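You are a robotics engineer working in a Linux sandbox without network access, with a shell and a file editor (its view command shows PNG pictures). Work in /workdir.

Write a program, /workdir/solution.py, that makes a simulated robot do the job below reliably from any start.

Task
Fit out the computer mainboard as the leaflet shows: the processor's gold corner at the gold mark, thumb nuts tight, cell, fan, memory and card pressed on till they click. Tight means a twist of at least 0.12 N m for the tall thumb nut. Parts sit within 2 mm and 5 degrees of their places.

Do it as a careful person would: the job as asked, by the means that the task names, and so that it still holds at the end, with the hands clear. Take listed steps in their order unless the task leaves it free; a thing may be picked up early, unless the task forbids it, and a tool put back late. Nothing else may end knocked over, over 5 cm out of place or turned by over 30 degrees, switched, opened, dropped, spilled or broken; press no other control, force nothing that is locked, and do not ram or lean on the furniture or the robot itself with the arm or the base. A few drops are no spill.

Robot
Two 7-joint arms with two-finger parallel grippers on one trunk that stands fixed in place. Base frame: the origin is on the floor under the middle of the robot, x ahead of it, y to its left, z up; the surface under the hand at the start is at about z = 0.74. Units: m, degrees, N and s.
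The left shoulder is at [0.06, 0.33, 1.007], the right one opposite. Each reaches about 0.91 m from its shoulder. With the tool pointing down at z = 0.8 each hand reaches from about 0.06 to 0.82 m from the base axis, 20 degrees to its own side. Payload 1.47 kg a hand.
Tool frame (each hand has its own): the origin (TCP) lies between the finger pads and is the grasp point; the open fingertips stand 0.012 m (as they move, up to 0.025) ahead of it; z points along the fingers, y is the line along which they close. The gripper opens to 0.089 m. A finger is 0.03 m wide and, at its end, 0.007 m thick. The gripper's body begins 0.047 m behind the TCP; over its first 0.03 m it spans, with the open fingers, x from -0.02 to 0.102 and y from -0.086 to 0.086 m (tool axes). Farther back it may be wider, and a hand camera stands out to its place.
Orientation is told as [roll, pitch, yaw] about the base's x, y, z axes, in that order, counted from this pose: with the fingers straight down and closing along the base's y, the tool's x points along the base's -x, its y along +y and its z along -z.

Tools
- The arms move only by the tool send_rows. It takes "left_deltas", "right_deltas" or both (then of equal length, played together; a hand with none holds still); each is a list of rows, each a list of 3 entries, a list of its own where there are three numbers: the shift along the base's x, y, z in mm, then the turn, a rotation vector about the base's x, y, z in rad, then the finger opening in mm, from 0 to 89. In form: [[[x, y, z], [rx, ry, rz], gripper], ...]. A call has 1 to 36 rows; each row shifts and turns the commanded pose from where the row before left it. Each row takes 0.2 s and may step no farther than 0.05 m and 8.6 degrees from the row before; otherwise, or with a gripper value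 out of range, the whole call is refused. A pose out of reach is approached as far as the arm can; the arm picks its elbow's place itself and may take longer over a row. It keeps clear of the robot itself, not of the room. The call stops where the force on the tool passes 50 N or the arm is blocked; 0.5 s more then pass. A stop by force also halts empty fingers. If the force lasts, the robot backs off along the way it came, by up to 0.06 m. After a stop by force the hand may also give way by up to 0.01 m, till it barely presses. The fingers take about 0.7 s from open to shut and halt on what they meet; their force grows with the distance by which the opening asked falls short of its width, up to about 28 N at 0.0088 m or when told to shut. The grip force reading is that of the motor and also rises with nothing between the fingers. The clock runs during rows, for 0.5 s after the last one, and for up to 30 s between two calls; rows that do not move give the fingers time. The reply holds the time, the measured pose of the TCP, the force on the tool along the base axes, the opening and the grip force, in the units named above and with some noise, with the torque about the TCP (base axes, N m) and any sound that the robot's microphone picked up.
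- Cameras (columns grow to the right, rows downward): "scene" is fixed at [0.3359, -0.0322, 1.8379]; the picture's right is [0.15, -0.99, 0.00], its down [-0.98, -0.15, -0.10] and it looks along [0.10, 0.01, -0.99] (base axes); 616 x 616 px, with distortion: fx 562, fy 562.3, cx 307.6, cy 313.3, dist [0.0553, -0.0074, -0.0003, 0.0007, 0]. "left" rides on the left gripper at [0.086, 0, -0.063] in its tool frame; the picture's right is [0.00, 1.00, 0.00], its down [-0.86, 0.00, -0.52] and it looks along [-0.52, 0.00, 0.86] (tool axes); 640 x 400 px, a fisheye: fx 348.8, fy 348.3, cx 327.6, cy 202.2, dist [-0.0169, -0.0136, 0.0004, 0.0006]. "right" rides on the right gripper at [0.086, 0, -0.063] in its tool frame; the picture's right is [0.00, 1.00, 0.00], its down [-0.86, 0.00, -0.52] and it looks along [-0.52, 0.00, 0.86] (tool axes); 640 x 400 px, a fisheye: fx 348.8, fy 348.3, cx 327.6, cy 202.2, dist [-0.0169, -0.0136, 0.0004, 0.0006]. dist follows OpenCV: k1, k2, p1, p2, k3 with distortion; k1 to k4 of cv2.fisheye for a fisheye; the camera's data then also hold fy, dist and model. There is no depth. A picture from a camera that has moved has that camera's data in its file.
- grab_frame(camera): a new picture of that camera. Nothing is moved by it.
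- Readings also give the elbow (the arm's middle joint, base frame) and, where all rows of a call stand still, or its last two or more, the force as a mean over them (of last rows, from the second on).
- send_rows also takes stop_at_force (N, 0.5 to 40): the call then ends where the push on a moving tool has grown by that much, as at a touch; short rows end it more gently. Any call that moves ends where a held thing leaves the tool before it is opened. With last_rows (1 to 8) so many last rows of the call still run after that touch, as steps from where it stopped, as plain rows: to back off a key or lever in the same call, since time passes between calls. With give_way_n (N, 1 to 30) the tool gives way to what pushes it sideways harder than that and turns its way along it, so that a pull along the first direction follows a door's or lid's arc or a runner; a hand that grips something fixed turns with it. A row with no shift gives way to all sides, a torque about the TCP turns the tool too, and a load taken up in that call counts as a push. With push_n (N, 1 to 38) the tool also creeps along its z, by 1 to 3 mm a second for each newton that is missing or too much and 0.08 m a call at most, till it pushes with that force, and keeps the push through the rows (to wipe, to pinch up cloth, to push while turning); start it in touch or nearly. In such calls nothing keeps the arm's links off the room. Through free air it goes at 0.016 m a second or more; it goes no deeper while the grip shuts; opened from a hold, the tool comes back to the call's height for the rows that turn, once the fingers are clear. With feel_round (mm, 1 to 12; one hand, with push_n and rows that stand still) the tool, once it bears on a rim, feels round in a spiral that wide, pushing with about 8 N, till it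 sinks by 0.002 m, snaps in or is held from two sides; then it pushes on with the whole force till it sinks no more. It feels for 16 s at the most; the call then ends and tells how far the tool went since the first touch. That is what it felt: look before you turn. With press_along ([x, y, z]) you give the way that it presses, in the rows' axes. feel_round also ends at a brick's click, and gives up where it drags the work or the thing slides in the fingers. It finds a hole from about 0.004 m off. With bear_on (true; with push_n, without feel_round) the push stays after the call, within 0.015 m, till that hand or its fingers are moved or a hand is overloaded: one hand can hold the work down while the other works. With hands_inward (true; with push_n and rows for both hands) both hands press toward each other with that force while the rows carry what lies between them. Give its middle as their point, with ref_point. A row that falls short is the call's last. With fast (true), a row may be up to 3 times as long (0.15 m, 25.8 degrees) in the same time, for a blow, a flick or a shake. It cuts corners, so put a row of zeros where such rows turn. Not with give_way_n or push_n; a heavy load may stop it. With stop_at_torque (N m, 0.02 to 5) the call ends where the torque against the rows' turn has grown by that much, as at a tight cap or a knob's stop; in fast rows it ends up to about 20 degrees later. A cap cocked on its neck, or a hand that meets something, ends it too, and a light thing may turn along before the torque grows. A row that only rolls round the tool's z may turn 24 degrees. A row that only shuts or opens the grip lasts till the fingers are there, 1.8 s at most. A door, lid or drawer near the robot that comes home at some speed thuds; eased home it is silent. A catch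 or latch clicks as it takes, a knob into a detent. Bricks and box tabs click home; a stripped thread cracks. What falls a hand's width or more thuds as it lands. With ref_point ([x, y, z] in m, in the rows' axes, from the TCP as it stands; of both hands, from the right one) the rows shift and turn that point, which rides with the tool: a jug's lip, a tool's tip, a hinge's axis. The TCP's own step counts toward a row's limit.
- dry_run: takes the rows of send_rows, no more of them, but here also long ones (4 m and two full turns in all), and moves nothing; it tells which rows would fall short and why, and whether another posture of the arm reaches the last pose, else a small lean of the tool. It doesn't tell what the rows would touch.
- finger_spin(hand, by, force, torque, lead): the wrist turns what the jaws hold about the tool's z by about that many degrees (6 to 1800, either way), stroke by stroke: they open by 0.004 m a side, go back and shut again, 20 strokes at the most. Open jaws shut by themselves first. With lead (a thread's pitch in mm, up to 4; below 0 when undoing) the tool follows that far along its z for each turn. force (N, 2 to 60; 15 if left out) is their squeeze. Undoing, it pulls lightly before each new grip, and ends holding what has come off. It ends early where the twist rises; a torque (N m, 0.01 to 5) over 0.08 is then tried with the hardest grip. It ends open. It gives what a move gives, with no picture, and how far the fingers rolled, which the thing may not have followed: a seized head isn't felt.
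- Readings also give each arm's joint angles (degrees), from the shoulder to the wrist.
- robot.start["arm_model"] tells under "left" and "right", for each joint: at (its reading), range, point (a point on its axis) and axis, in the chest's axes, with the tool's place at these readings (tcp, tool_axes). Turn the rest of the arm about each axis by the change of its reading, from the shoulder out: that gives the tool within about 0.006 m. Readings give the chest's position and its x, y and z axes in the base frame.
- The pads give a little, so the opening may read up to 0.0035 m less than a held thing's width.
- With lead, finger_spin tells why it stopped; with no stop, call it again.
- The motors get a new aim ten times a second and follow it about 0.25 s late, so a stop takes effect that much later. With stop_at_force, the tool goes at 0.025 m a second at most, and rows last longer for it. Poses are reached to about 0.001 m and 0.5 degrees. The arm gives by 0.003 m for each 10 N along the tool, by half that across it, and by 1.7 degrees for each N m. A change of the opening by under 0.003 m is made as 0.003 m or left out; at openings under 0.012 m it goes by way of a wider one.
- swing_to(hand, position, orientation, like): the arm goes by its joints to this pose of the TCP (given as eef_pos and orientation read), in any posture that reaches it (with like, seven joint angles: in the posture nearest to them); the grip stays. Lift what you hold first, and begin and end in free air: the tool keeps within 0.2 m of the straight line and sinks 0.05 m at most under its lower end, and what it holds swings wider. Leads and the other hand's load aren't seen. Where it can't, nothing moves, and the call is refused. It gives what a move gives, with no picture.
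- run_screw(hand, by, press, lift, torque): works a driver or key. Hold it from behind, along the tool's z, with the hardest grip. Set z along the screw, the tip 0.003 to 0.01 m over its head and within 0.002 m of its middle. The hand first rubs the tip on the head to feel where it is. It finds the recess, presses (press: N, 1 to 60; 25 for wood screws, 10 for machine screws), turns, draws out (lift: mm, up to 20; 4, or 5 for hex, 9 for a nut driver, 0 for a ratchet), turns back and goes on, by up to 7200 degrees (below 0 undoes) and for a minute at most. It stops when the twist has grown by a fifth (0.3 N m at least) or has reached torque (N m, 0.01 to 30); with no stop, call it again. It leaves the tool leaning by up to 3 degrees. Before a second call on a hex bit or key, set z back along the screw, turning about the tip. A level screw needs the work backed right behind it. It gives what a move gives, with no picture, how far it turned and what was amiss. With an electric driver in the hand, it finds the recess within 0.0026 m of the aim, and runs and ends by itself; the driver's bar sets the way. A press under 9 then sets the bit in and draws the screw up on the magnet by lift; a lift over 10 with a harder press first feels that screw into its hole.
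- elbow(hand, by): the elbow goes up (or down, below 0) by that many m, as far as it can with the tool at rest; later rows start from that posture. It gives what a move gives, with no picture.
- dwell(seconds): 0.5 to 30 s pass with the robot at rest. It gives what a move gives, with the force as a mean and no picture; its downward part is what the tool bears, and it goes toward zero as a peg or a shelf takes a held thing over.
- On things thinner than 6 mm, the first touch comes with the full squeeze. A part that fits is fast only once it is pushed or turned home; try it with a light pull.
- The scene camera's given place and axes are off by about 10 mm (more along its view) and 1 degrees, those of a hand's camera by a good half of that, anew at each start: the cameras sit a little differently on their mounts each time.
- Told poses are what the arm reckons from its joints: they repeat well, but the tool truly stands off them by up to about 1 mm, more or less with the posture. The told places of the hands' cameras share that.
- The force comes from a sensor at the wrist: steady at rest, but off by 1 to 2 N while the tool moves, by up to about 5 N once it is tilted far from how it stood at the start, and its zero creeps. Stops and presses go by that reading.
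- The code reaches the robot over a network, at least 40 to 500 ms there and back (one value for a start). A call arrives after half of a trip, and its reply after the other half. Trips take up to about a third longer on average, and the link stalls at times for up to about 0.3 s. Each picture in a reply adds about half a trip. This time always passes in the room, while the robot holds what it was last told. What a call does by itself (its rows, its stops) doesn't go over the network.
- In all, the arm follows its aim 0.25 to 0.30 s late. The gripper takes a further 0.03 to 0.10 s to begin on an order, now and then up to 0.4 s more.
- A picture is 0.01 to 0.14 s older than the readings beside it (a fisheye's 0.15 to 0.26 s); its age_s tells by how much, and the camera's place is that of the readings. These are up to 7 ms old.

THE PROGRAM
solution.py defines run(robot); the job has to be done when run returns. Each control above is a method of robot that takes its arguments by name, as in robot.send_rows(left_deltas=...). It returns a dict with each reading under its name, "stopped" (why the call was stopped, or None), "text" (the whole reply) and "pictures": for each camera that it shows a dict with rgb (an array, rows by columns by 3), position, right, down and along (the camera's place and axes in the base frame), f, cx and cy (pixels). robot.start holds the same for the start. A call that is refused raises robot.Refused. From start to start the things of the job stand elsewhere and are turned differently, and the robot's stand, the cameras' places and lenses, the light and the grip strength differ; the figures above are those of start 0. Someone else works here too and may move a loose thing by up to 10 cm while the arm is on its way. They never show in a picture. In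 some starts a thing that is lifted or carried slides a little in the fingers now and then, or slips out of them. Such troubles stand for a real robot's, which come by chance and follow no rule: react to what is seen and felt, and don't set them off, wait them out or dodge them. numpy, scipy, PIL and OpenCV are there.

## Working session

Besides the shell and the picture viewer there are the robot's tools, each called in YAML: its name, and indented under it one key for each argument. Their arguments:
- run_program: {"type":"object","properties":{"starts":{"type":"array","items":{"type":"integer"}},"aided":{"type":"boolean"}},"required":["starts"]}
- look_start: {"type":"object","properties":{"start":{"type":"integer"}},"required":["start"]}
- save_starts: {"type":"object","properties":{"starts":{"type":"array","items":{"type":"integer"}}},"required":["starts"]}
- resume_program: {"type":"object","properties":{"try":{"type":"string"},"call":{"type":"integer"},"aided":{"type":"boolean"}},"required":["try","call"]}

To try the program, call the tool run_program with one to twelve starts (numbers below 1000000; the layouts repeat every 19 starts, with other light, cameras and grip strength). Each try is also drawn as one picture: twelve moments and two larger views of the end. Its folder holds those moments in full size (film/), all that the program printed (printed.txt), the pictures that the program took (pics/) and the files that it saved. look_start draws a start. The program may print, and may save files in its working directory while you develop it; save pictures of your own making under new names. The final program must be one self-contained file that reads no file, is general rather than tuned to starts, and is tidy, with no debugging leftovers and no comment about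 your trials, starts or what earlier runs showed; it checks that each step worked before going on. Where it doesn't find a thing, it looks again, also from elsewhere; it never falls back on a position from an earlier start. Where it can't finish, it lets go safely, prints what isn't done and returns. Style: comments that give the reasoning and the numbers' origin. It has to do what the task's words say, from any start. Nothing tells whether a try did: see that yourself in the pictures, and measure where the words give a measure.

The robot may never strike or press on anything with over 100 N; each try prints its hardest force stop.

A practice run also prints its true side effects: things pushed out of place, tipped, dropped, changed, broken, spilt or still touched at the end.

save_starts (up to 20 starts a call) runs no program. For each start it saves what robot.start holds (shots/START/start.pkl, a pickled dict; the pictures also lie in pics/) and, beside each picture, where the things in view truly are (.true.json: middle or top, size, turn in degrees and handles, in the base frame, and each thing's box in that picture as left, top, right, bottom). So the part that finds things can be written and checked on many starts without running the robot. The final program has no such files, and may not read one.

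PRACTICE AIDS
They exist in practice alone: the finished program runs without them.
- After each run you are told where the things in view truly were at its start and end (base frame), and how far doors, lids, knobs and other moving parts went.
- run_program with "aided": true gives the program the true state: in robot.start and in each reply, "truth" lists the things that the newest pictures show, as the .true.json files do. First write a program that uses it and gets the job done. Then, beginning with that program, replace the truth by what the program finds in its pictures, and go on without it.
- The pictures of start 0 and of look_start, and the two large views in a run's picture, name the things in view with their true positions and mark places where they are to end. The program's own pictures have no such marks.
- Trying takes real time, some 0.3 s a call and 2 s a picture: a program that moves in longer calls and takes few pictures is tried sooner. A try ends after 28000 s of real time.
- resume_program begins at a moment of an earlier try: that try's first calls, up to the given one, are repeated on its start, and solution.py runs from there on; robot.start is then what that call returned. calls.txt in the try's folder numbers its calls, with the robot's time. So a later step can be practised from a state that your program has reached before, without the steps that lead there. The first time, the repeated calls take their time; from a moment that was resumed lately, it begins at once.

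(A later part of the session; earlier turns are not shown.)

```bash
cd /workdir; grep -l 'left the tool' runs/02[0-2]*/log.txt | while read f; do echo $f; grep -B3 -A1 'left the tool' $f | grep -v PRINT | cut -c1-250 | sed 's/ q \[[^]]*\]//; s/, /,/g'; done | head -70; W=200 ./lg 22_0 | awk '/@ release/{f=1} f' | head -8
```

```text
runs/021_start0/log.txt
#108 t=243 L send_ 3 rows [ 0.  0. 25.] 0deg g10.0  -> [560.1,291.0,821.6] [0.0,-0.2,-90.0] F [-0.4,0.0,-0.1] T [0.02,-0.06,-0.01] o20.1 23.4  (2.5s)
@ insert
#109 t=245 L send_ 3 rows [ 0.3  0.4 13.2] 0deg g10.0  -> [560.4,290.8,834.6] [0.0,-0.2,-90.0] F [-0.2,0.0,0.0] T [0.01,-0.03,-0.01] o20.1 23.9  (2.5s)
#110 t=247 L swing   -> [573.4,247.6,836.2] [0.1,-0.2,-128.0] F [-0.1,-0.8,-0.2] T [0.05,-0.02,0.0] o9.9 0.1 ['stopped (left hand): the held thing left the tool'] (2.7s)
@ SETBACK the cell has slipped out of the fingers
runs/022_start1/log.txt
#89 t=191 L send_ 3 rows [ 0.  0. 25.] 0deg g20.2  -> [560.2,155.9,821.7] [-0.1,0.2,90.3] F [0.0,0.2,-0.2] T [-0.02,0.0,0.0] o30.0 23.5  (1.5s)
@ insert
#90 t=193 L send_ 3 rows [ 0.2  0.6 14.3] 0deg g20.2  -> [560.4,155.5,835.9] [-0.2,0.2,90.3] F [-0.2,0.2,-0.3] T [-0.02,-0.03,0.0] o30.0 22.9  (1.2s)
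#91 t=195 L swing   -> [647.6,-10.9,836.4] [0.1,0.0,90.3] F [-0.3,0.0,0.1] T [-0.01,-0.02,-0.01] o20.1 0.1 ['stopped (left hand): the held thing left the tool'] (2.1s)
runs/022_start2/log.txt
@ hold True 17.5 of 17.7 [-0.5  0.   0.3]
@ release [  38.4 -260.1   57.8] yaw 6.0 tilt 41.4
#288 t=546 L send_ 3 rows [0 0 0] 0deg g25.8  -> [419.9,22.4,838.1] [0.0,-41.3,-90.2] F [-0.3,0.3,-1.0] T [-0.13,-0.01,0.04] o25.9 0.1  (2.0s)
#289 t=547 L send_ 6 rows [ 0.  19.8 22.5] 0deg g25.8  -> [420.1,41.9,859.2] [0.1,-41.3,-90.2] F [-0.3,0.6,-0.7] T [-0.13,0.01,0.03] o25.9 0.0 ['stopped in row 4 (right hand): the held thing left the tool'] (1.4s
@ put_down
runs/022_start8/log.txt
#268 t=466 L send_ 6 rows [ 0.  0. 20.] 0deg g45.5  -> [336.1,-115.6,800.0] [0.0,8.2,111.4] F [-0.2,0.7,-1.9] T [-0.09,-0.01,0.0] o56.0 27.6  (2.1s)
#269 t=467 L send_ 3 rows [ 0.  0. 25.] 0deg g45.5  -> [335.8,-115.9,825.4] [0.0,8.2,111.4] F [0.0,0.5,-1.6] T [-0.07,0.02,0.0] o56.0 27.8  (1.6s)
@ insert
#270 t=469 L swing   -> [545.5,-30.9,838.0] [-0.8,6.0,103.7] F [3.6,7.2,0.7] T [-0.62,0.29,-0.05] o45.5 0.2 ['stopped (left hand): the held thing left the tool'] (1.7s)
--
#346 t=592 L send_ 18 rows [-0.  -0.6 -9.2] 0deg g21.8 {'stop_at_force': 3} -> [668.6,328.1,771.0] [0.2,-5.8,74.1] F [-0.4,0.7,0.2] T [-0.1,-0.06,0.0] o22.0 0.0  (3.7s)
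#347 t=593 L send_ 3 rows [0 0 0] 0deg g0.0  -> [668.4,328.4,770.8] [-0.2,-5.8,74.1] F [-1.0,1.4,2.5] T [-0.04,-0.04,0.01] o9.6 27.9  (1.5s)
@ hold True 9.6 of 9.8 [ 0.4  0.  -2. ]
#348 t=595 L send_ 6 rows [ 0.  0. 20.] 0deg g0.0  -> [668.2,328.2,790.8] [-0.3,-5.7,74.1] F [-0.6,0.6,0.4] T [-0.09,-0.08,-0.01] o0.0 21.6 ['stopped in row 6 (left hand): the held thing left the tool'] (1.9s)
@ release [-17.7 31.8 4.7] yaw -0.1 tilt 0.2
#100 L 3 [0 0 0] g34.2 -> [661.5,39.8,787.3] [-0.1,0.5,-178.3] F [-0.3,-0.3,-0.3] T [0.06,-0.04,-0.01] o33.9 0.1 
#101 L 6 [0. 0. 10.] g34.2 -> [661.8,39.9,797.1] [-0.1,0.5,-178.3] F [-0.2,0.1,-0.2] T [0.0,-0.03,-0.01] o33.9 0.2 
#102 L 3 [0. 0. 35.] g34.2 -> [661.6,39.7,832.2] [-0.1,0.5,-178.3] F [-0.1,0.2,-0.1] T [-0.01,-0.01,0.0] o33.9 0.0 
@ board [629.2 20.8 756.6] yaw -88.1 tilt 0.0 0.58 of 320 [-0.2 -0.2 0.2 -0. 0. 0.]
@ IN PLACE processor True [-0.1 0.2 0.1 -0. 0.2 -0.4] 129/184 TRUE-mid [0.4 0.2 0.1] tilt 0 yaw -88.0
@ PLAN cell [559.6 290. 752.6] left g0(w20 c0.0) cost 1.3 to [-58. -42. 2.2] 0s 05:36:23
@ pick_up
```

```bash
cd /workdir; W=190 ./lg 22_2 | awk '/not on its stud/{exit} {print}' | tail -42
```

```text
#647 L 14 [-1.2 -4.9 0.] 90deg g26.2 -> [752.1,74.2,837.4] [-0.2,15.9,-148.8] F [0.3,-0.1,-0.2] T [0.03,0.06,-0.01] o26.5 0.0 
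#648 L 3 [0 0 0] g7.7 -> [752.6,72.9,838.1] [0.0,16.0,-148.9] F [2.6,-1.6,0.0] T [0.0,0.1,-0.01] o18.1 26.4 
#649 L 13 [1.2 4.9 -0.2] 90deg g7.7 {'stop_at_torque': 0.1} -> [753.8,79.2,837.9] [0.0,16.4,121.0] F [3.4,-0.7,-0.4] T [-0.08,0.05,0.0] o18.1 26.7 
#650 L 3 [0 0 0] g26.2 -> [753.5,79.2,838.1] [-0.1,16.0,121.0] F [0.3,0.2,-0.7] T [-0.06,0.05,-0.03] o26.5 0.1 
#651 L 14 [-1.2 -4.9 0.] 90deg g26.2 -> [752.0,74.2,839.0] [0.1,16.2,-148.9] F [0.3,0.4,-0.2] T [-0.06,0.06,-0.02] o26.5 0.0 
#652 L 3 [0 0 0] g7.7 -> [752.5,73.0,838.5] [0.3,16.2,-148.9] F [2.8,-1.7,-0.4] T [-0.06,0.0,-0.03] o18.1 25.7 
#653 L 13 [1.2 4.9 -0.2] 90deg g7.7 {'stop_at_torque': 0.1} -> [753.9,79.3,838.3] [0.0,16.5,120.9] F [2.7,-1.9,-0.6] T [-0.15,-0.02,0.0] o18.1 26.4 
#654 L 3 [0 0 0] g26.2 -> [753.5,79.8,838.0] [-0.1,16.0,120.9] F [0.0,0.7,-0.4] T [-0.11,0.03,-0.02] o26.5 0.1 
#655 L 14 [-1.2 -4.9 0.] 90deg g26.2 -> [751.8,73.8,838.4] [0.2,16.1,-148.9] F [0.5,0.4,-0.5] T [-0.05,0.07,-0.02] o26.5 0.0 
#656 L 3 [0 0 0] g7.7 -> [752.3,73.1,838.2] [0.3,16.1,-149.0] F [2.1,-1.6,-0.4] T [-0.05,-0.01,-0.04] o18.1 26.3 
#657 L 13 [1.2 4.9 -0.2] 90deg g7.7 {'stop_at_torque': 0.1} -> [753.7,79.4,837.9] [-0.1,16.3,120.9] F [4.7,-2.0,-0.5] T [-0.11,-0.05,0.01] o17.5 26.7 
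#658 L 3 [0 0 0] g26.2 -> [753.7,79.4,837.9] [-0.1,16.3,120.9] F [0.0,0.4,-0.3] T [-0.07,0.03,-0.03] o26.5 0.1 
#659 L 14 [-1.2 -4.9 0.] 90deg g26.2 -> [751.7,74.7,837.8] [-0.2,15.9,-148.9] F [0.3,0.2,-0.5] T [-0.02,0.05,-0.02] o26.5 0.0 
#660 L 3 [0 0 0] g7.7 -> [752.4,73.5,838.5] [0.0,16.0,-149.0] F [2.2,-1.4,-0.5] T [-0.01,0.05,-0.03] o17.5 26.7 
#661 L 13 [1.2 4.9 -0.2] 90deg g7.7 {'stop_at_torque': 0.1} -> [753.9,79.4,838.2] [-0.2,16.4,121.2] F [2.4,-1.7,-0.8] T [-0.1,0.0,-0.01] o17.5 26.2 
#662 L 3 [0 0 0] g26.2 -> [752.7,79.8,837.9] [0.3,16.3,121.3] F [0.3,0.5,-0.8] T [-0.1,0.05,-0.04] o26.5 0.1 
#663 L 14 [-1.2 -4.9 0.] 90deg g26.2 -> [752.0,74.7,838.3] [0.3,16.0,-148.9] F [0.2,0.5,-0.4] T [-0.07,0.03,-0.03] o26.5 0.2 
#664 L 3 [0 0 0] g7.7 -> [752.4,73.7,838.2] [0.4,16.0,-149.0] F [2.4,-1.5,-0.3] T [-0.08,0.0,-0.05] o17.5 26.4 
#665 L 13 [1.2 4.9 -0.2] 90deg g7.7 {'stop_at_torque': 0.1} -> [753.9,79.6,837.9] [-0.2,16.3,120.9] F [2.7,-1.7,-0.7] T [-0.14,-0.01,-0.01] o17.5 26.4 
#666 L 3 [0 0 0] g26.2 -> [752.6,80.3,837.9] [-0.2,16.3,120.9] F [-0.1,0.5,-0.8] T [-0.1,0.0,-0.02] o26.5 0.0 
#667 L 14 [-1.2 -4.9 0.] 90deg g26.2 -> [751.3,74.8,838.3] [0.0,16.0,-149.3] F [0.0,0.3,-0.4] T [-0.03,0.01,-0.03] o26.5 0.0 
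#668 L 3 [0 0 0] g7.7 -> [752.1,73.7,838.5] [0.2,16.1,-148.9] F [2.0,-1.7,-0.3] T [-0.02,-0.06,-0.02] o17.5 26.6 
#669 L 13 [1.2 4.9 -0.2] 90deg g7.7 {'stop_at_torque': 0.1} -> [753.6,79.8,838.3] [-0.1,16.6,120.8] F [4.2,-1.8,-0.5] T [-0.15,-0.06,0.01] o17.5 26.2 
#670 L 3 [0 0 0] g26.2 -> [753.6,79.8,838.3] [-0.1,16.6,120.7] F [-0.2,0.4,-0.6] T [-0.09,-0.02,-0.02] o26.5 0.0 
#671 L 14 [-1.2 -4.9 0.] 90deg g26.2 -> [750.7,75.2,837.7] [0.0,16.0,-149.3] F [0.3,0.0,-0.1] T [0.0,0.07,-0.01] o26.5 0.0 
#672 L 3 [0 0 0] g7.7 -> [751.5,73.7,838.5] [0.2,16.1,-149.3] F [3.5,-2.5,-0.3] T [-0.02,0.03,-0.02] o17.5 26.7 
#673 L 13 [1.2 4.9 -0.2] 90deg g7.7 {'stop_at_torque': 0.1} -> [753.6,80.3,838.1] [0.2,16.3,120.8] F [2.4,-1.2,-0.5] T [-0.1,0.0,0.0] o17.5 26.7 
#674 L 3 [0 0 0] g26.2 -> [753.0,80.7,838.0] [0.2,16.3,120.8] F [-0.2,0.0,-0.4] T [-0.02,-0.01,0.0] o26.5 0.1 
#675 L 14 [-1.2 -4.9 0.] 90deg g26.2 -> [751.5,75.1,838.1] [0.2,15.9,-149.3] F [0.2,-0.2,-0.1] T [0.04,0.04,-0.01] o26.5 0.1 
#676 L 3 [0 0 0] g7.7 -> [752.4,74.2,838.7] [0.3,16.0,-148.9] F [2.5,-1.8,-0.3] T [-0.01,0.01,-0.02] o17.5 26.4 
#677 L 13 [1.2 4.9 -0.2] 90deg g7.7 {'stop_at_torque': 0.1} -> [753.8,79.8,838.2] [-0.1,16.4,120.8] F [4.1,-2.0,-0.3] T [-0.11,-0.02,0.0] o17.5 26.6 
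#678 L 3 [0 0 0] g26.2 -> [753.9,79.9,838.2] [-0.1,16.4,120.8] F [-0.1,0.1,-0.4] T [-0.02,0.01,-0.01] o26.5 0.0 
#679 L 14 [-1.2 -4.9 0.] 90deg g26.2 -> [751.3,75.7,837.4] [0.2,15.8,-149.3] F [0.2,-0.1,-0.1] T [0.02,0.05,-0.01] o26.5 0.1 
#680 L 3 [0 0 0] g7.7 -> [751.9,74.2,838.2] [0.4,15.9,-149.3] F [2.6,-2.3,-0.4] T [0.01,-0.01,-0.01] o17.5 26.5 
#681 L 13 [1.2 4.9 -0.2] 90deg g7.7 {'stop_at_torque': 0.1} -> [753.5,80.2,837.9] [-0.1,16.3,120.9] F [1.7,-1.9,-0.3] T [-0.08,-0.07,0.01] o17.5 26.2 
#682 L 3 [0 0 0] g26.2 -> [752.1,80.9,838.1] [-0.1,16.3,120.9] F [-0.3,0.1,-0.5] T [-0.03,-0.02,-0.01] o26.5 0.0 
#683 L 14 [-1.2 -4.9 0.] 90deg g26.2 -> [750.9,76.3,837.7] [0.1,16.0,-149.2] F [0.4,-0.3,-0.2] T [0.05,0.08,0.0] o26.5 0.2 
#684 L 3 [0 0 0] g7.7 -> [751.4,74.3,838.4] [0.3,16.1,-149.3] F [2.7,-2.4,-0.2] T [-0.07,-0.03,-0.02] o17.3 25.9 
#685 L 13 [1.2 4.9 -0.2] 90deg g7.7 {'stop_at_torque': 0.1} -> [753.1,80.8,838.2] [0.0,16.5,120.7] F [1.9,-1.9,-0.5] T [-0.07,-0.03,0.02] o17.3 25.7 
#686 L 3 [0 0 0] g26.2 -> [752.4,80.9,838.2] [-0.1,16.0,120.7] F [0.0,0.2,-0.3] T [-0.03,0.02,-0.01] o25.9 0.2 
#687 L 14 [-1.2 -4.9 0.] 90deg g26.2 -> [751.0,75.6,838.2] [0.3,16.3,-149.2] F [0.0,0.2,-0.3] T [-0.02,0.01,-0.03] o25.9 0.0 
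#688 L 3 [0 0 0] g7.7 -> [751.2,75.2,841.3] [0.5,16.3,-149.2] F [-1.0,-0.9,3.7] T [0.0,0.04,-0.02] o7.6 0.0 
```

```bash
cd /workdir; grep 'IN PLACE.*False' runs/02[0-2]*/log.txt | cut -c1-200; grep -h 'IN PLACE processor' runs/02[0-2]*/log.txt | cut -c1-200; for s in 0 1 2 3 7 8 10 11 12 13; do W=200 ./lg 22_$s | awk '/@ release/{f=1} f' | head -4 | cut -c1-150; done
```

```text
runs/022_start2/log.txt:@ IN PLACE processor False [ 1.2 -1.6 -0.4  0.  -0.2  0. ] 39/184  TRUE-mid [ 0.3  0.4 45.3] tilt 0 yaw -96.0
@ IN PLACE processor True [-0.2 -0.2  0.2 -0.1  0.2 -0.4] 131/184  TRUE-mid [0.3 0.2 0.1] tilt 0 yaw -88.0
@ IN PLACE processor True [-0.4 -0.1  0.1 -0.1  0.2 -0.4] 134/183  TRUE-mid [ 0.2 -0.7  0.1] tilt 0 yaw -90.0
@ IN PLACE processor True [-0.1  0.2  0.1 -0.   0.2 -0.4] 129/184  TRUE-mid [0.4 0.2 0.1] tilt 0 yaw -88.0
@ IN PLACE processor True [-0.2  0.4 -0.  -0.2 -0.  -0.1] 139/183  TRUE-mid [0.2 1.1 0.6] tilt 0 yaw -85.0
@ IN PLACE processor True [0.3 0.3 0.2 0.1 0.  0.1] 140/183  TRUE-mid [0.3 0.9 0.7] tilt 0 yaw -90.0
@ IN PLACE processor True [ 0.2 -0.1  0.   0.  -0.  -0.2] 138/184  TRUE-mid [-0.5 -0.7  0.3] tilt 0 yaw -93.0
@ IN PLACE processor True [-0.  -0.1 -0.1 -0.  -0.  -0. ] 144/184  TRUE-mid [-0.2 -0.1 -0.4] tilt 0 yaw -91.0
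@ IN PLACE processor False [ 1.2 -1.6 -0.4  0.  -0.2  0. ] 39/184  TRUE-mid [ 0.3  0.4 45.3] tilt 0 yaw -96.0
@ IN PLACE processor True [ 0.6  0.  -0.1  0.1 -0.  -0. ] 146/184  TRUE-mid [ 1.1 -1.   0.5] tilt 0 yaw -92.0
@ IN PLACE processor True [-0.5 -0.2 -0.   0.  -0.1 -0.3] 135/183  TRUE-mid [-0.8 -0.4  0.4] tilt 0 yaw -85.0
@ IN PLACE processor True [-0.1  0.2 -0.  -0.1 -0.1  0.1] 140/183  TRUE-mid [0.1 0.4 0.1] tilt 0 yaw -86.0
@ release [-17.7 31.8 4.7] yaw -0.1 tilt 0.2
#100 L 3 [0 0 0] g34.2 -> [661.5,39.8,787.3] [-0.1,0.5,-178.3] F [-0.3,-0.3,-0.3] T [0.06,-0.04,-0.01] o33.9 0.1 
#101 L 6 [0. 0. 10.] g34.2 -> [661.8,39.9,797.1] [-0.1,0.5,-178.3] F [-0.2,0.1,-0.2] T [0.0,-0.03,-0.01] o33.9 0.2 
#102 L 3 [0. 0. 35.] g34.2 -> [661.6,39.7,832.2] [-0.1,0.5,-178.3] F [-0.1,0.2,-0.1] T [-0.01,-0.01,0.0] o33.9 0.0 
@ release [-18.1 32.6 3.3] yaw 0.0 tilt 0.2
#100 L 3 [0 0 0] g34.2 -> [722.1,39.1,785.8] [-0.2,7.2,173.8] F [0.3,-1.0,2.3] T [0.12,0.08,0.0] o34.3 0.0 
#101 L 6 [0.1 -0.1 10.3] g34.2 -> [721.9,40.1,796.0] [-0.1,7.2,173.8] F [0.4,-0.4,-1.1] T [0.07,0.05,0.0] o35.1 1.3 
#102 L 3 [0. 0. 35.] g34.2 -> [722.2,39.1,831.0] [-0.1,7.2,173.8] F [0.4,-0.3,-0.5] T [0.04,0.07,0.0] o35.1 1.3 
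@ release [-17.9 32.6 4.5] yaw 0.0 tilt 0.2
#100 L 3 [0 0 0] g34.2 -> [669.3,27.6,786.8] [-0.2,0.8,88.0] F [-0.4,0.1,-0.1] T [-0.01,-0.05,0.0] o33.9 0.1 
#101 L 6 [-0.1 0. 10.] g34.2 -> [668.9,27.6,796.5] [-0.2,0.8,88.0] F [-0.2,0.3,-0.8] T [-0.06,-0.03,0.0] o33.9 0.0 
#102 L 3 [0. 0. 35.] g34.2 -> [670.1,27.5,832.0] [-0.2,0.8,88.0] F [-0.1,0.3,-0.5] T [-0.05,-0.01,0.0] o33.9 0.1 
@ release [-17.8 31.8 4.8] yaw 0.0 tilt 0.0
#100 L 3 [0 0 0] g34.2 -> [668.4,23.9,787.8] [0.0,0.4,-174.5] F [0.2,0.2,0.1] T [-0.03,0.03,0.01] o34.0 0.0 
#101 L 6 [0. 0. 9.9] g34.2 -> [668.6,23.9,798.0] [0.0,0.5,-174.5] F [-0.1,0.2,0.3] T [-0.03,-0.01,-0.01] o34.0 0.1 
#102 L 3 [0. 0. 35.] g34.2 -> [668.9,23.8,832.6] [0.0,0.5,-174.5] F [0.0,0.2,0.1] T [-0.04,0.01,0.0] o34.0 0.0 
@ release [-18.1 31.9 4.5] yaw -0.1 tilt 0.1
#101 L 3 [0 0 0] g34.2 -> [675.9,90.7,787.5] [-0.1,0.8,-176.6] F [-0.2,0.1,0.1] T [-0.02,-0.03,0.0] o33.9 0.0 
#102 L 6 [0. 0. 9.9] g34.2 -> [675.9,90.7,797.7] [-0.1,0.8,-176.6] F [0.0,0.1,0.0] T [-0.02,0.02,0.01] o33.9 0.1 
#103 L 3 [0. 0. 35.] g34.2 -> [675.7,90.6,832.8] [-0.1,0.8,-176.6] F [0.0,0.1,0.2] T [-0.01,0.01,0.0] o33.9 0.0 
@ release [-18. 31.9 4.9] yaw -0.2 tilt 0.3
#100 L 3 [0 0 0] g34.2 -> [696.1,75.4,786.7] [0.2,0.2,95.0] F [-0.3,0.6,0.0] T [-0.09,-0.05,0.01] o34.0 0.1 
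#101 L 6 [0. 0. 9.9] g34.2 -> [696.1,75.8,796.7] [0.2,0.3,95.0] F [-0.5,0.6,-0.3] T [-0.07,-0.07,0.01] o34.0 0.0 
#102 L 3 [0. 0. 35.] g34.2 -> [695.9,75.4,831.7] [0.2,0.2,95.0] F [-0.6,0.2,-0.3] T [-0.02,-0.09,-0.01] o34.0 0.0 
@ release [-17.8 32.3 4.8] yaw 0.3 tilt 0.2
#100 L 3 [0 0 0] g34.2 -> [650.1,33.4,786.7] [0.0,0.0,90.3] F [-0.2,0.0,0.0] T [-0.01,-0.02,0.0] o33.9 0.1 
#101 L 6 [0. 0. 10.] g34.2 -> [650.2,33.5,796.7] [0.0,0.0,90.3] F [-0.3,-0.1,0.1] T [0.0,-0.04,0.0] o33.9 0.0 
#102 L 3 [0. 0. 35.] g34.2 -> [649.8,33.6,832.0] [0.0,0.0,90.3] F [-0.2,-0.1,-0.2] T [0.0,-0.02,0.0] o33.9 0.1 
@ release [-17.9 32.3 4.8] yaw -0.0 tilt 0.3
#100 L 3 [0 0 0] g34.2 -> [614.8,22.7,787.2] [0.0,0.7,86.7] F [0.2,0.1,0.2] T [0.0,0.04,0.01] o34.0 0.0 
#101 L 6 [0. 0. 9.9] g34.2 -> [614.9,22.6,797.2] [-0.1,0.7,86.7] F [0.3,0.0,-0.2] T [0.01,0.06,0.0] o34.0 0.0 
#102 L 3 [0. 0. 35.] g34.2 -> [614.6,23.0,832.3] [-0.1,0.7,86.7] F [0.4,-0.3,0.5] T [0.05,0.07,-0.01] o34.0 0.0 
@ release [-18. 32.2 4.1] yaw -0.1 tilt 0.2
#101 L 3 [0 0 0] g34.2 -> [647.3,36.8,786.0] [0.0,0.1,88.5] F [-1.0,0.8,3.2] T [-0.02,-0.09,0.01] o34.0 0.1 
#102 L 6 [0.6 -0.6 11.6] g34.2 -> [647.5,36.3,795.4] [0.0,0.1,88.5] F [-0.8,0.3,-0.4] T [-0.04,-0.12,0.01] o34.0 0.0 
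#103 L 3 [0. 0. 35.] g34.2 -> [647.5,36.2,830.7] [0.0,0.2,88.5] F [-0.7,0.1,-0.3] T [-0.02,-0.1,0.01] o34.0 0.1 
```

```bash
cd /workdir; cat e1.py; cat k17.py; cat r2.py; cat c3.py | head -40
```

```text
"""offline: all examine pairs of a kind"""
from rv import *
NAMES={'processor':'processor','cell':'coin cell','spacer':'nylon spacer','heat sink':'finned heat sink','thumb nut':'tall thumb nut','fan':'square fan','memory stick':'memory stick','card':'network card'}
def cases(kind,runs):
    for r in runs:
        R=recs(r); ex=[d for d in R if d['stack'] and d['stack'][-1]=='examine']
        L=open(rdir(r)+'/log.txt').read().split('\n'); plans=[]; cur=None
        for l in L:
            if l.startswith('@ PLAN'): cur=l
            if l.startswith('#') and ' pic ' in l: plans.append((int(l[1:].split()[0]),cur))
        plans=dict(plans)
        for a,b in zip(ex[::2],ex[1::2]):
            l=plans[a['n']]
            if not l.startswith('@ PLAN '+kind): continue
            mid=np.array(l.split('[')[1].split(']')[0].split(),float); sc=scene(a)
            t=min(sc.things,key=lambda t:norm(t.middle-mid))
            T=[np.multiply(u['centre'],1000) for u in b['truth'] if u['name']==NAMES[kind]]
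            if not T: continue
            yield r,a['n'],[view(a),view(b)],sc,t,np.array(T)
RUNS=['21_4']+['22_%d'%s for s in (0,2,3,7,8,11,12,13)]
if __name__=='__main__':
    kind=sys.argv[1]; ims=[]; E=[]; t0=time.time()
    for r,n,V,sc,t,T in cases(kind,RUNS):
        if norm(T-t.middle,axis=1).min()>12: continue
        s=search(t.kind,t.kind.rests,V,sc.floor,sc.known(but=t),t.foot,CLOSE_BY,t)
        if s is None: print(r,n,'none'); continue
        e=T[norm(T-s.middle,axis=1).argmin()]-s.middle; E.append((norm(e),s.share))
        if norm(e)>2.5:
            print(r,n,e.round(1),'%.2f'%s.share); ims+=[draw(v,[(s.kind.shape,s.pose)],crop=25,size=260,label='%s %d'%(r,n)) for v in V]
    E=np.array(E); print(len(E),'median',np.median(E,0),'>2.5:',(E[:,0]>2.5).sum(),'min share',np.sort(E[:,1])[:6],'%.0fs'%(time.time()-t0))
    if ims: save('v/e1.png',tile(ims[:24],6))
# offline plans for all layouts
from rv import *
PLACES={k:[shift(*p,s.release) for p in s.places] for k,s in SEATS.items()}
def rundir(s): return '/workdir/runs/%03d_start%d'%(19 if s in (1,2,3,5,6,7,8,9) else 20,s)
def scene_of(s):
    sc=Scene(); A=[Thing(KS[n],shift(z=-0.4)@p,KS[n].rests[r]) for n,p,r in pickle.load(open('/tmp/scene%d.pkl'%s,'rb'))]
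    sc.board=levelled(A[0].pose); sc.things=A[1:]
    r=Fake(); r.start=pickle.load(open(rundir(s)+'/start.pkl','rb'))
    return sc,(Arm(r,'left'),Arm(r,'right'))
def gname(kind,g): return 'FOSM'[g.use]+'%d'%g.width+'^%.0f'%(6*(g.cost%(8/6) and g.cost))
def pname(kind,p): return 'NONE' if p is None else '%s%s%s%s %.0f'%(p.arm.name[0].upper(),gname(kind,p.grip),'>'+gname(kind,p.handover[1]) if p.handover else '','' if p.final else '>STAGE',p.cost)
if __name__=='__main__':
  for s in map(int,sys.argv[1:]):
    sc,arms=scene_of(s); o=[]; T=time.time()
    for kind,places in PLACES.items():
        places=list(places); txt=''
        while sc.loose(kind):
            P=[(plan_for(sc,arms,t,np.array(places)),t) for t in sc.loose(kind)]
            p,t=min(P,key=lambda a:a[0].cost if a[0] else 1e9)
            if p is None or p.cost>9: txt+=' '+pname(kind,p)+str(t.middle[:2].round())
            i=0 if not p or not p.final else int(np.argmin([norm(place_of(sc.board@q)-place_of(p.goal)) for q in places]))
            sc.mounted.append((kind,places.pop(i))); sc.things.remove(t)
        if txt: o.append(kind.name[-5:]+txt)
    print(s,'; '.join(o),'(%.0fs)'%(time.time()-T),flush=True)
import re,sys,glob
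for d in sorted(glob.glob('runs/02[12]_*')):
    L=open(d+'/log.txt').read().split('\n'); on=False; out=[]; n=0
    for l in L:
        if l.startswith('@ PLAN'):
            on=sys.argv[1] in l; n=0
            if on: print(d[5:],re.sub(r' +',' ',l)[:100])
        if not on: continue
        if l.startswith('@ examine'): print('    ',re.sub(r' +',' ',l)[10:150])
        if l.startswith('@ load'): last=re.sub(r' +',' ',l)
        if l.startswith('@ press from'): 
            n+=1; out=[]; rec=True
            if n<=2: print('    ',last[2:150])
        m=re.search(r'-> \[([-\d.]+), ([-\d.]+), ([-\d.]+)\].*F \[([-\d.]+), ([-\d.]+), ([-\d.]+)\] T \[([-\d.]+), ([-\d.]+)',l)
        if m: out.append((float(m[3]),float(m[6]),float(m[8]),'snap' in l))
        if l.startswith('@ pressed') and n<=2: print('       ',' '.join('%.1f:%.0f%s'%(z%100,f,'!' if s else '') for z,f,t,s in out),re.sub(r' +',' ',l)[10:])
from rv import *
R=recs('21_0'); v=view(R[12]); A=arms('21_0')
g=lattice(290,880,-460,560,10)
def cover(x,y,z=1000.):
    t=overhead(x,y,z)
    for a in (A[::-1] if y<0 else A):
        q=a.chain.solve(t)[0]
        if np.isfinite(q).all(): break
    else: return None
    w=copy.copy(v); w.tool=t
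    P=apply(inv(w.pose),at_height(g,748.)).reshape(-1,3)
    sh=w.shows(P).reshape(g.shape[:2])&(norm(g-w.pose[:2,3],axis=-1)<215)
    return cv2.erode(np.uint8(sh),np.ones((3,3)),borderValue=1),a.name,q,a.chain.forward(q[None])[1][0,3]
for x in range(300,520,20): print(x,''.join((lambda c:'.' if c is None else c[1][0] if c[2][3]<168 else c[1][0].upper())(cover(x,y)) for y in range(560,-320,-20)))
C={}
for x in range(320,800,20):
    for y in range(-300,540,20):
        c=cover(x,y)
        if c is not None and c[2][3]<168 and (y>-140 or c[1]=='right'): C[x,y]=c[0]
W=np.ones(g.shape[:2]); W[(abs(g[...,0]-620)<70)&(abs(g[...,1]-30)<60)]=0; W[(g[...,0]>840)]*=0.2;  W[(g[...,0]<370)]*=0.3; W[(g[...,1]>500)]*=0.3; W[(g[...,1]<-300)&(g[...,0]<370)]=0; W[(g[...,1]>420)&(g[...,0]<450)]*=0.1
rng=np.random.default_rng(0); keys=list(C); M=np.array([C[k].ravel()>0 for k in keys]); w=W.ravel()
for n in (10,11):
  best=None
  for trial in range(12):
    S=list(rng.choice(len(keys),n))
    for it in range(6):
        for i in range(n):
            rest=M[S[:i]+S[i+1:]].sum(0); gain=w*np.where(rest==0,1,np.where(rest==1,0.1,0)); S[i]=int(np.argmax(M@gain))
    miss=(w*~M[S].any(0)).sum()
    if best is None or miss<best[0]: best=miss,S
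  print(n,best[0])
  for k in sorted(keys[i] for i in best[1]): c=cover(*k); print(k,c[1],c[2].round(0),c[3].round(0))
  Cc=M[best[1]].sum(0).reshape(g.shape[:2])
  for i in range(g.shape[0]-1,-1,-3): print('%4d'%g[i,0,0],''.join(str(c) if c else '.' for c in Cc[i,::-2]))
```

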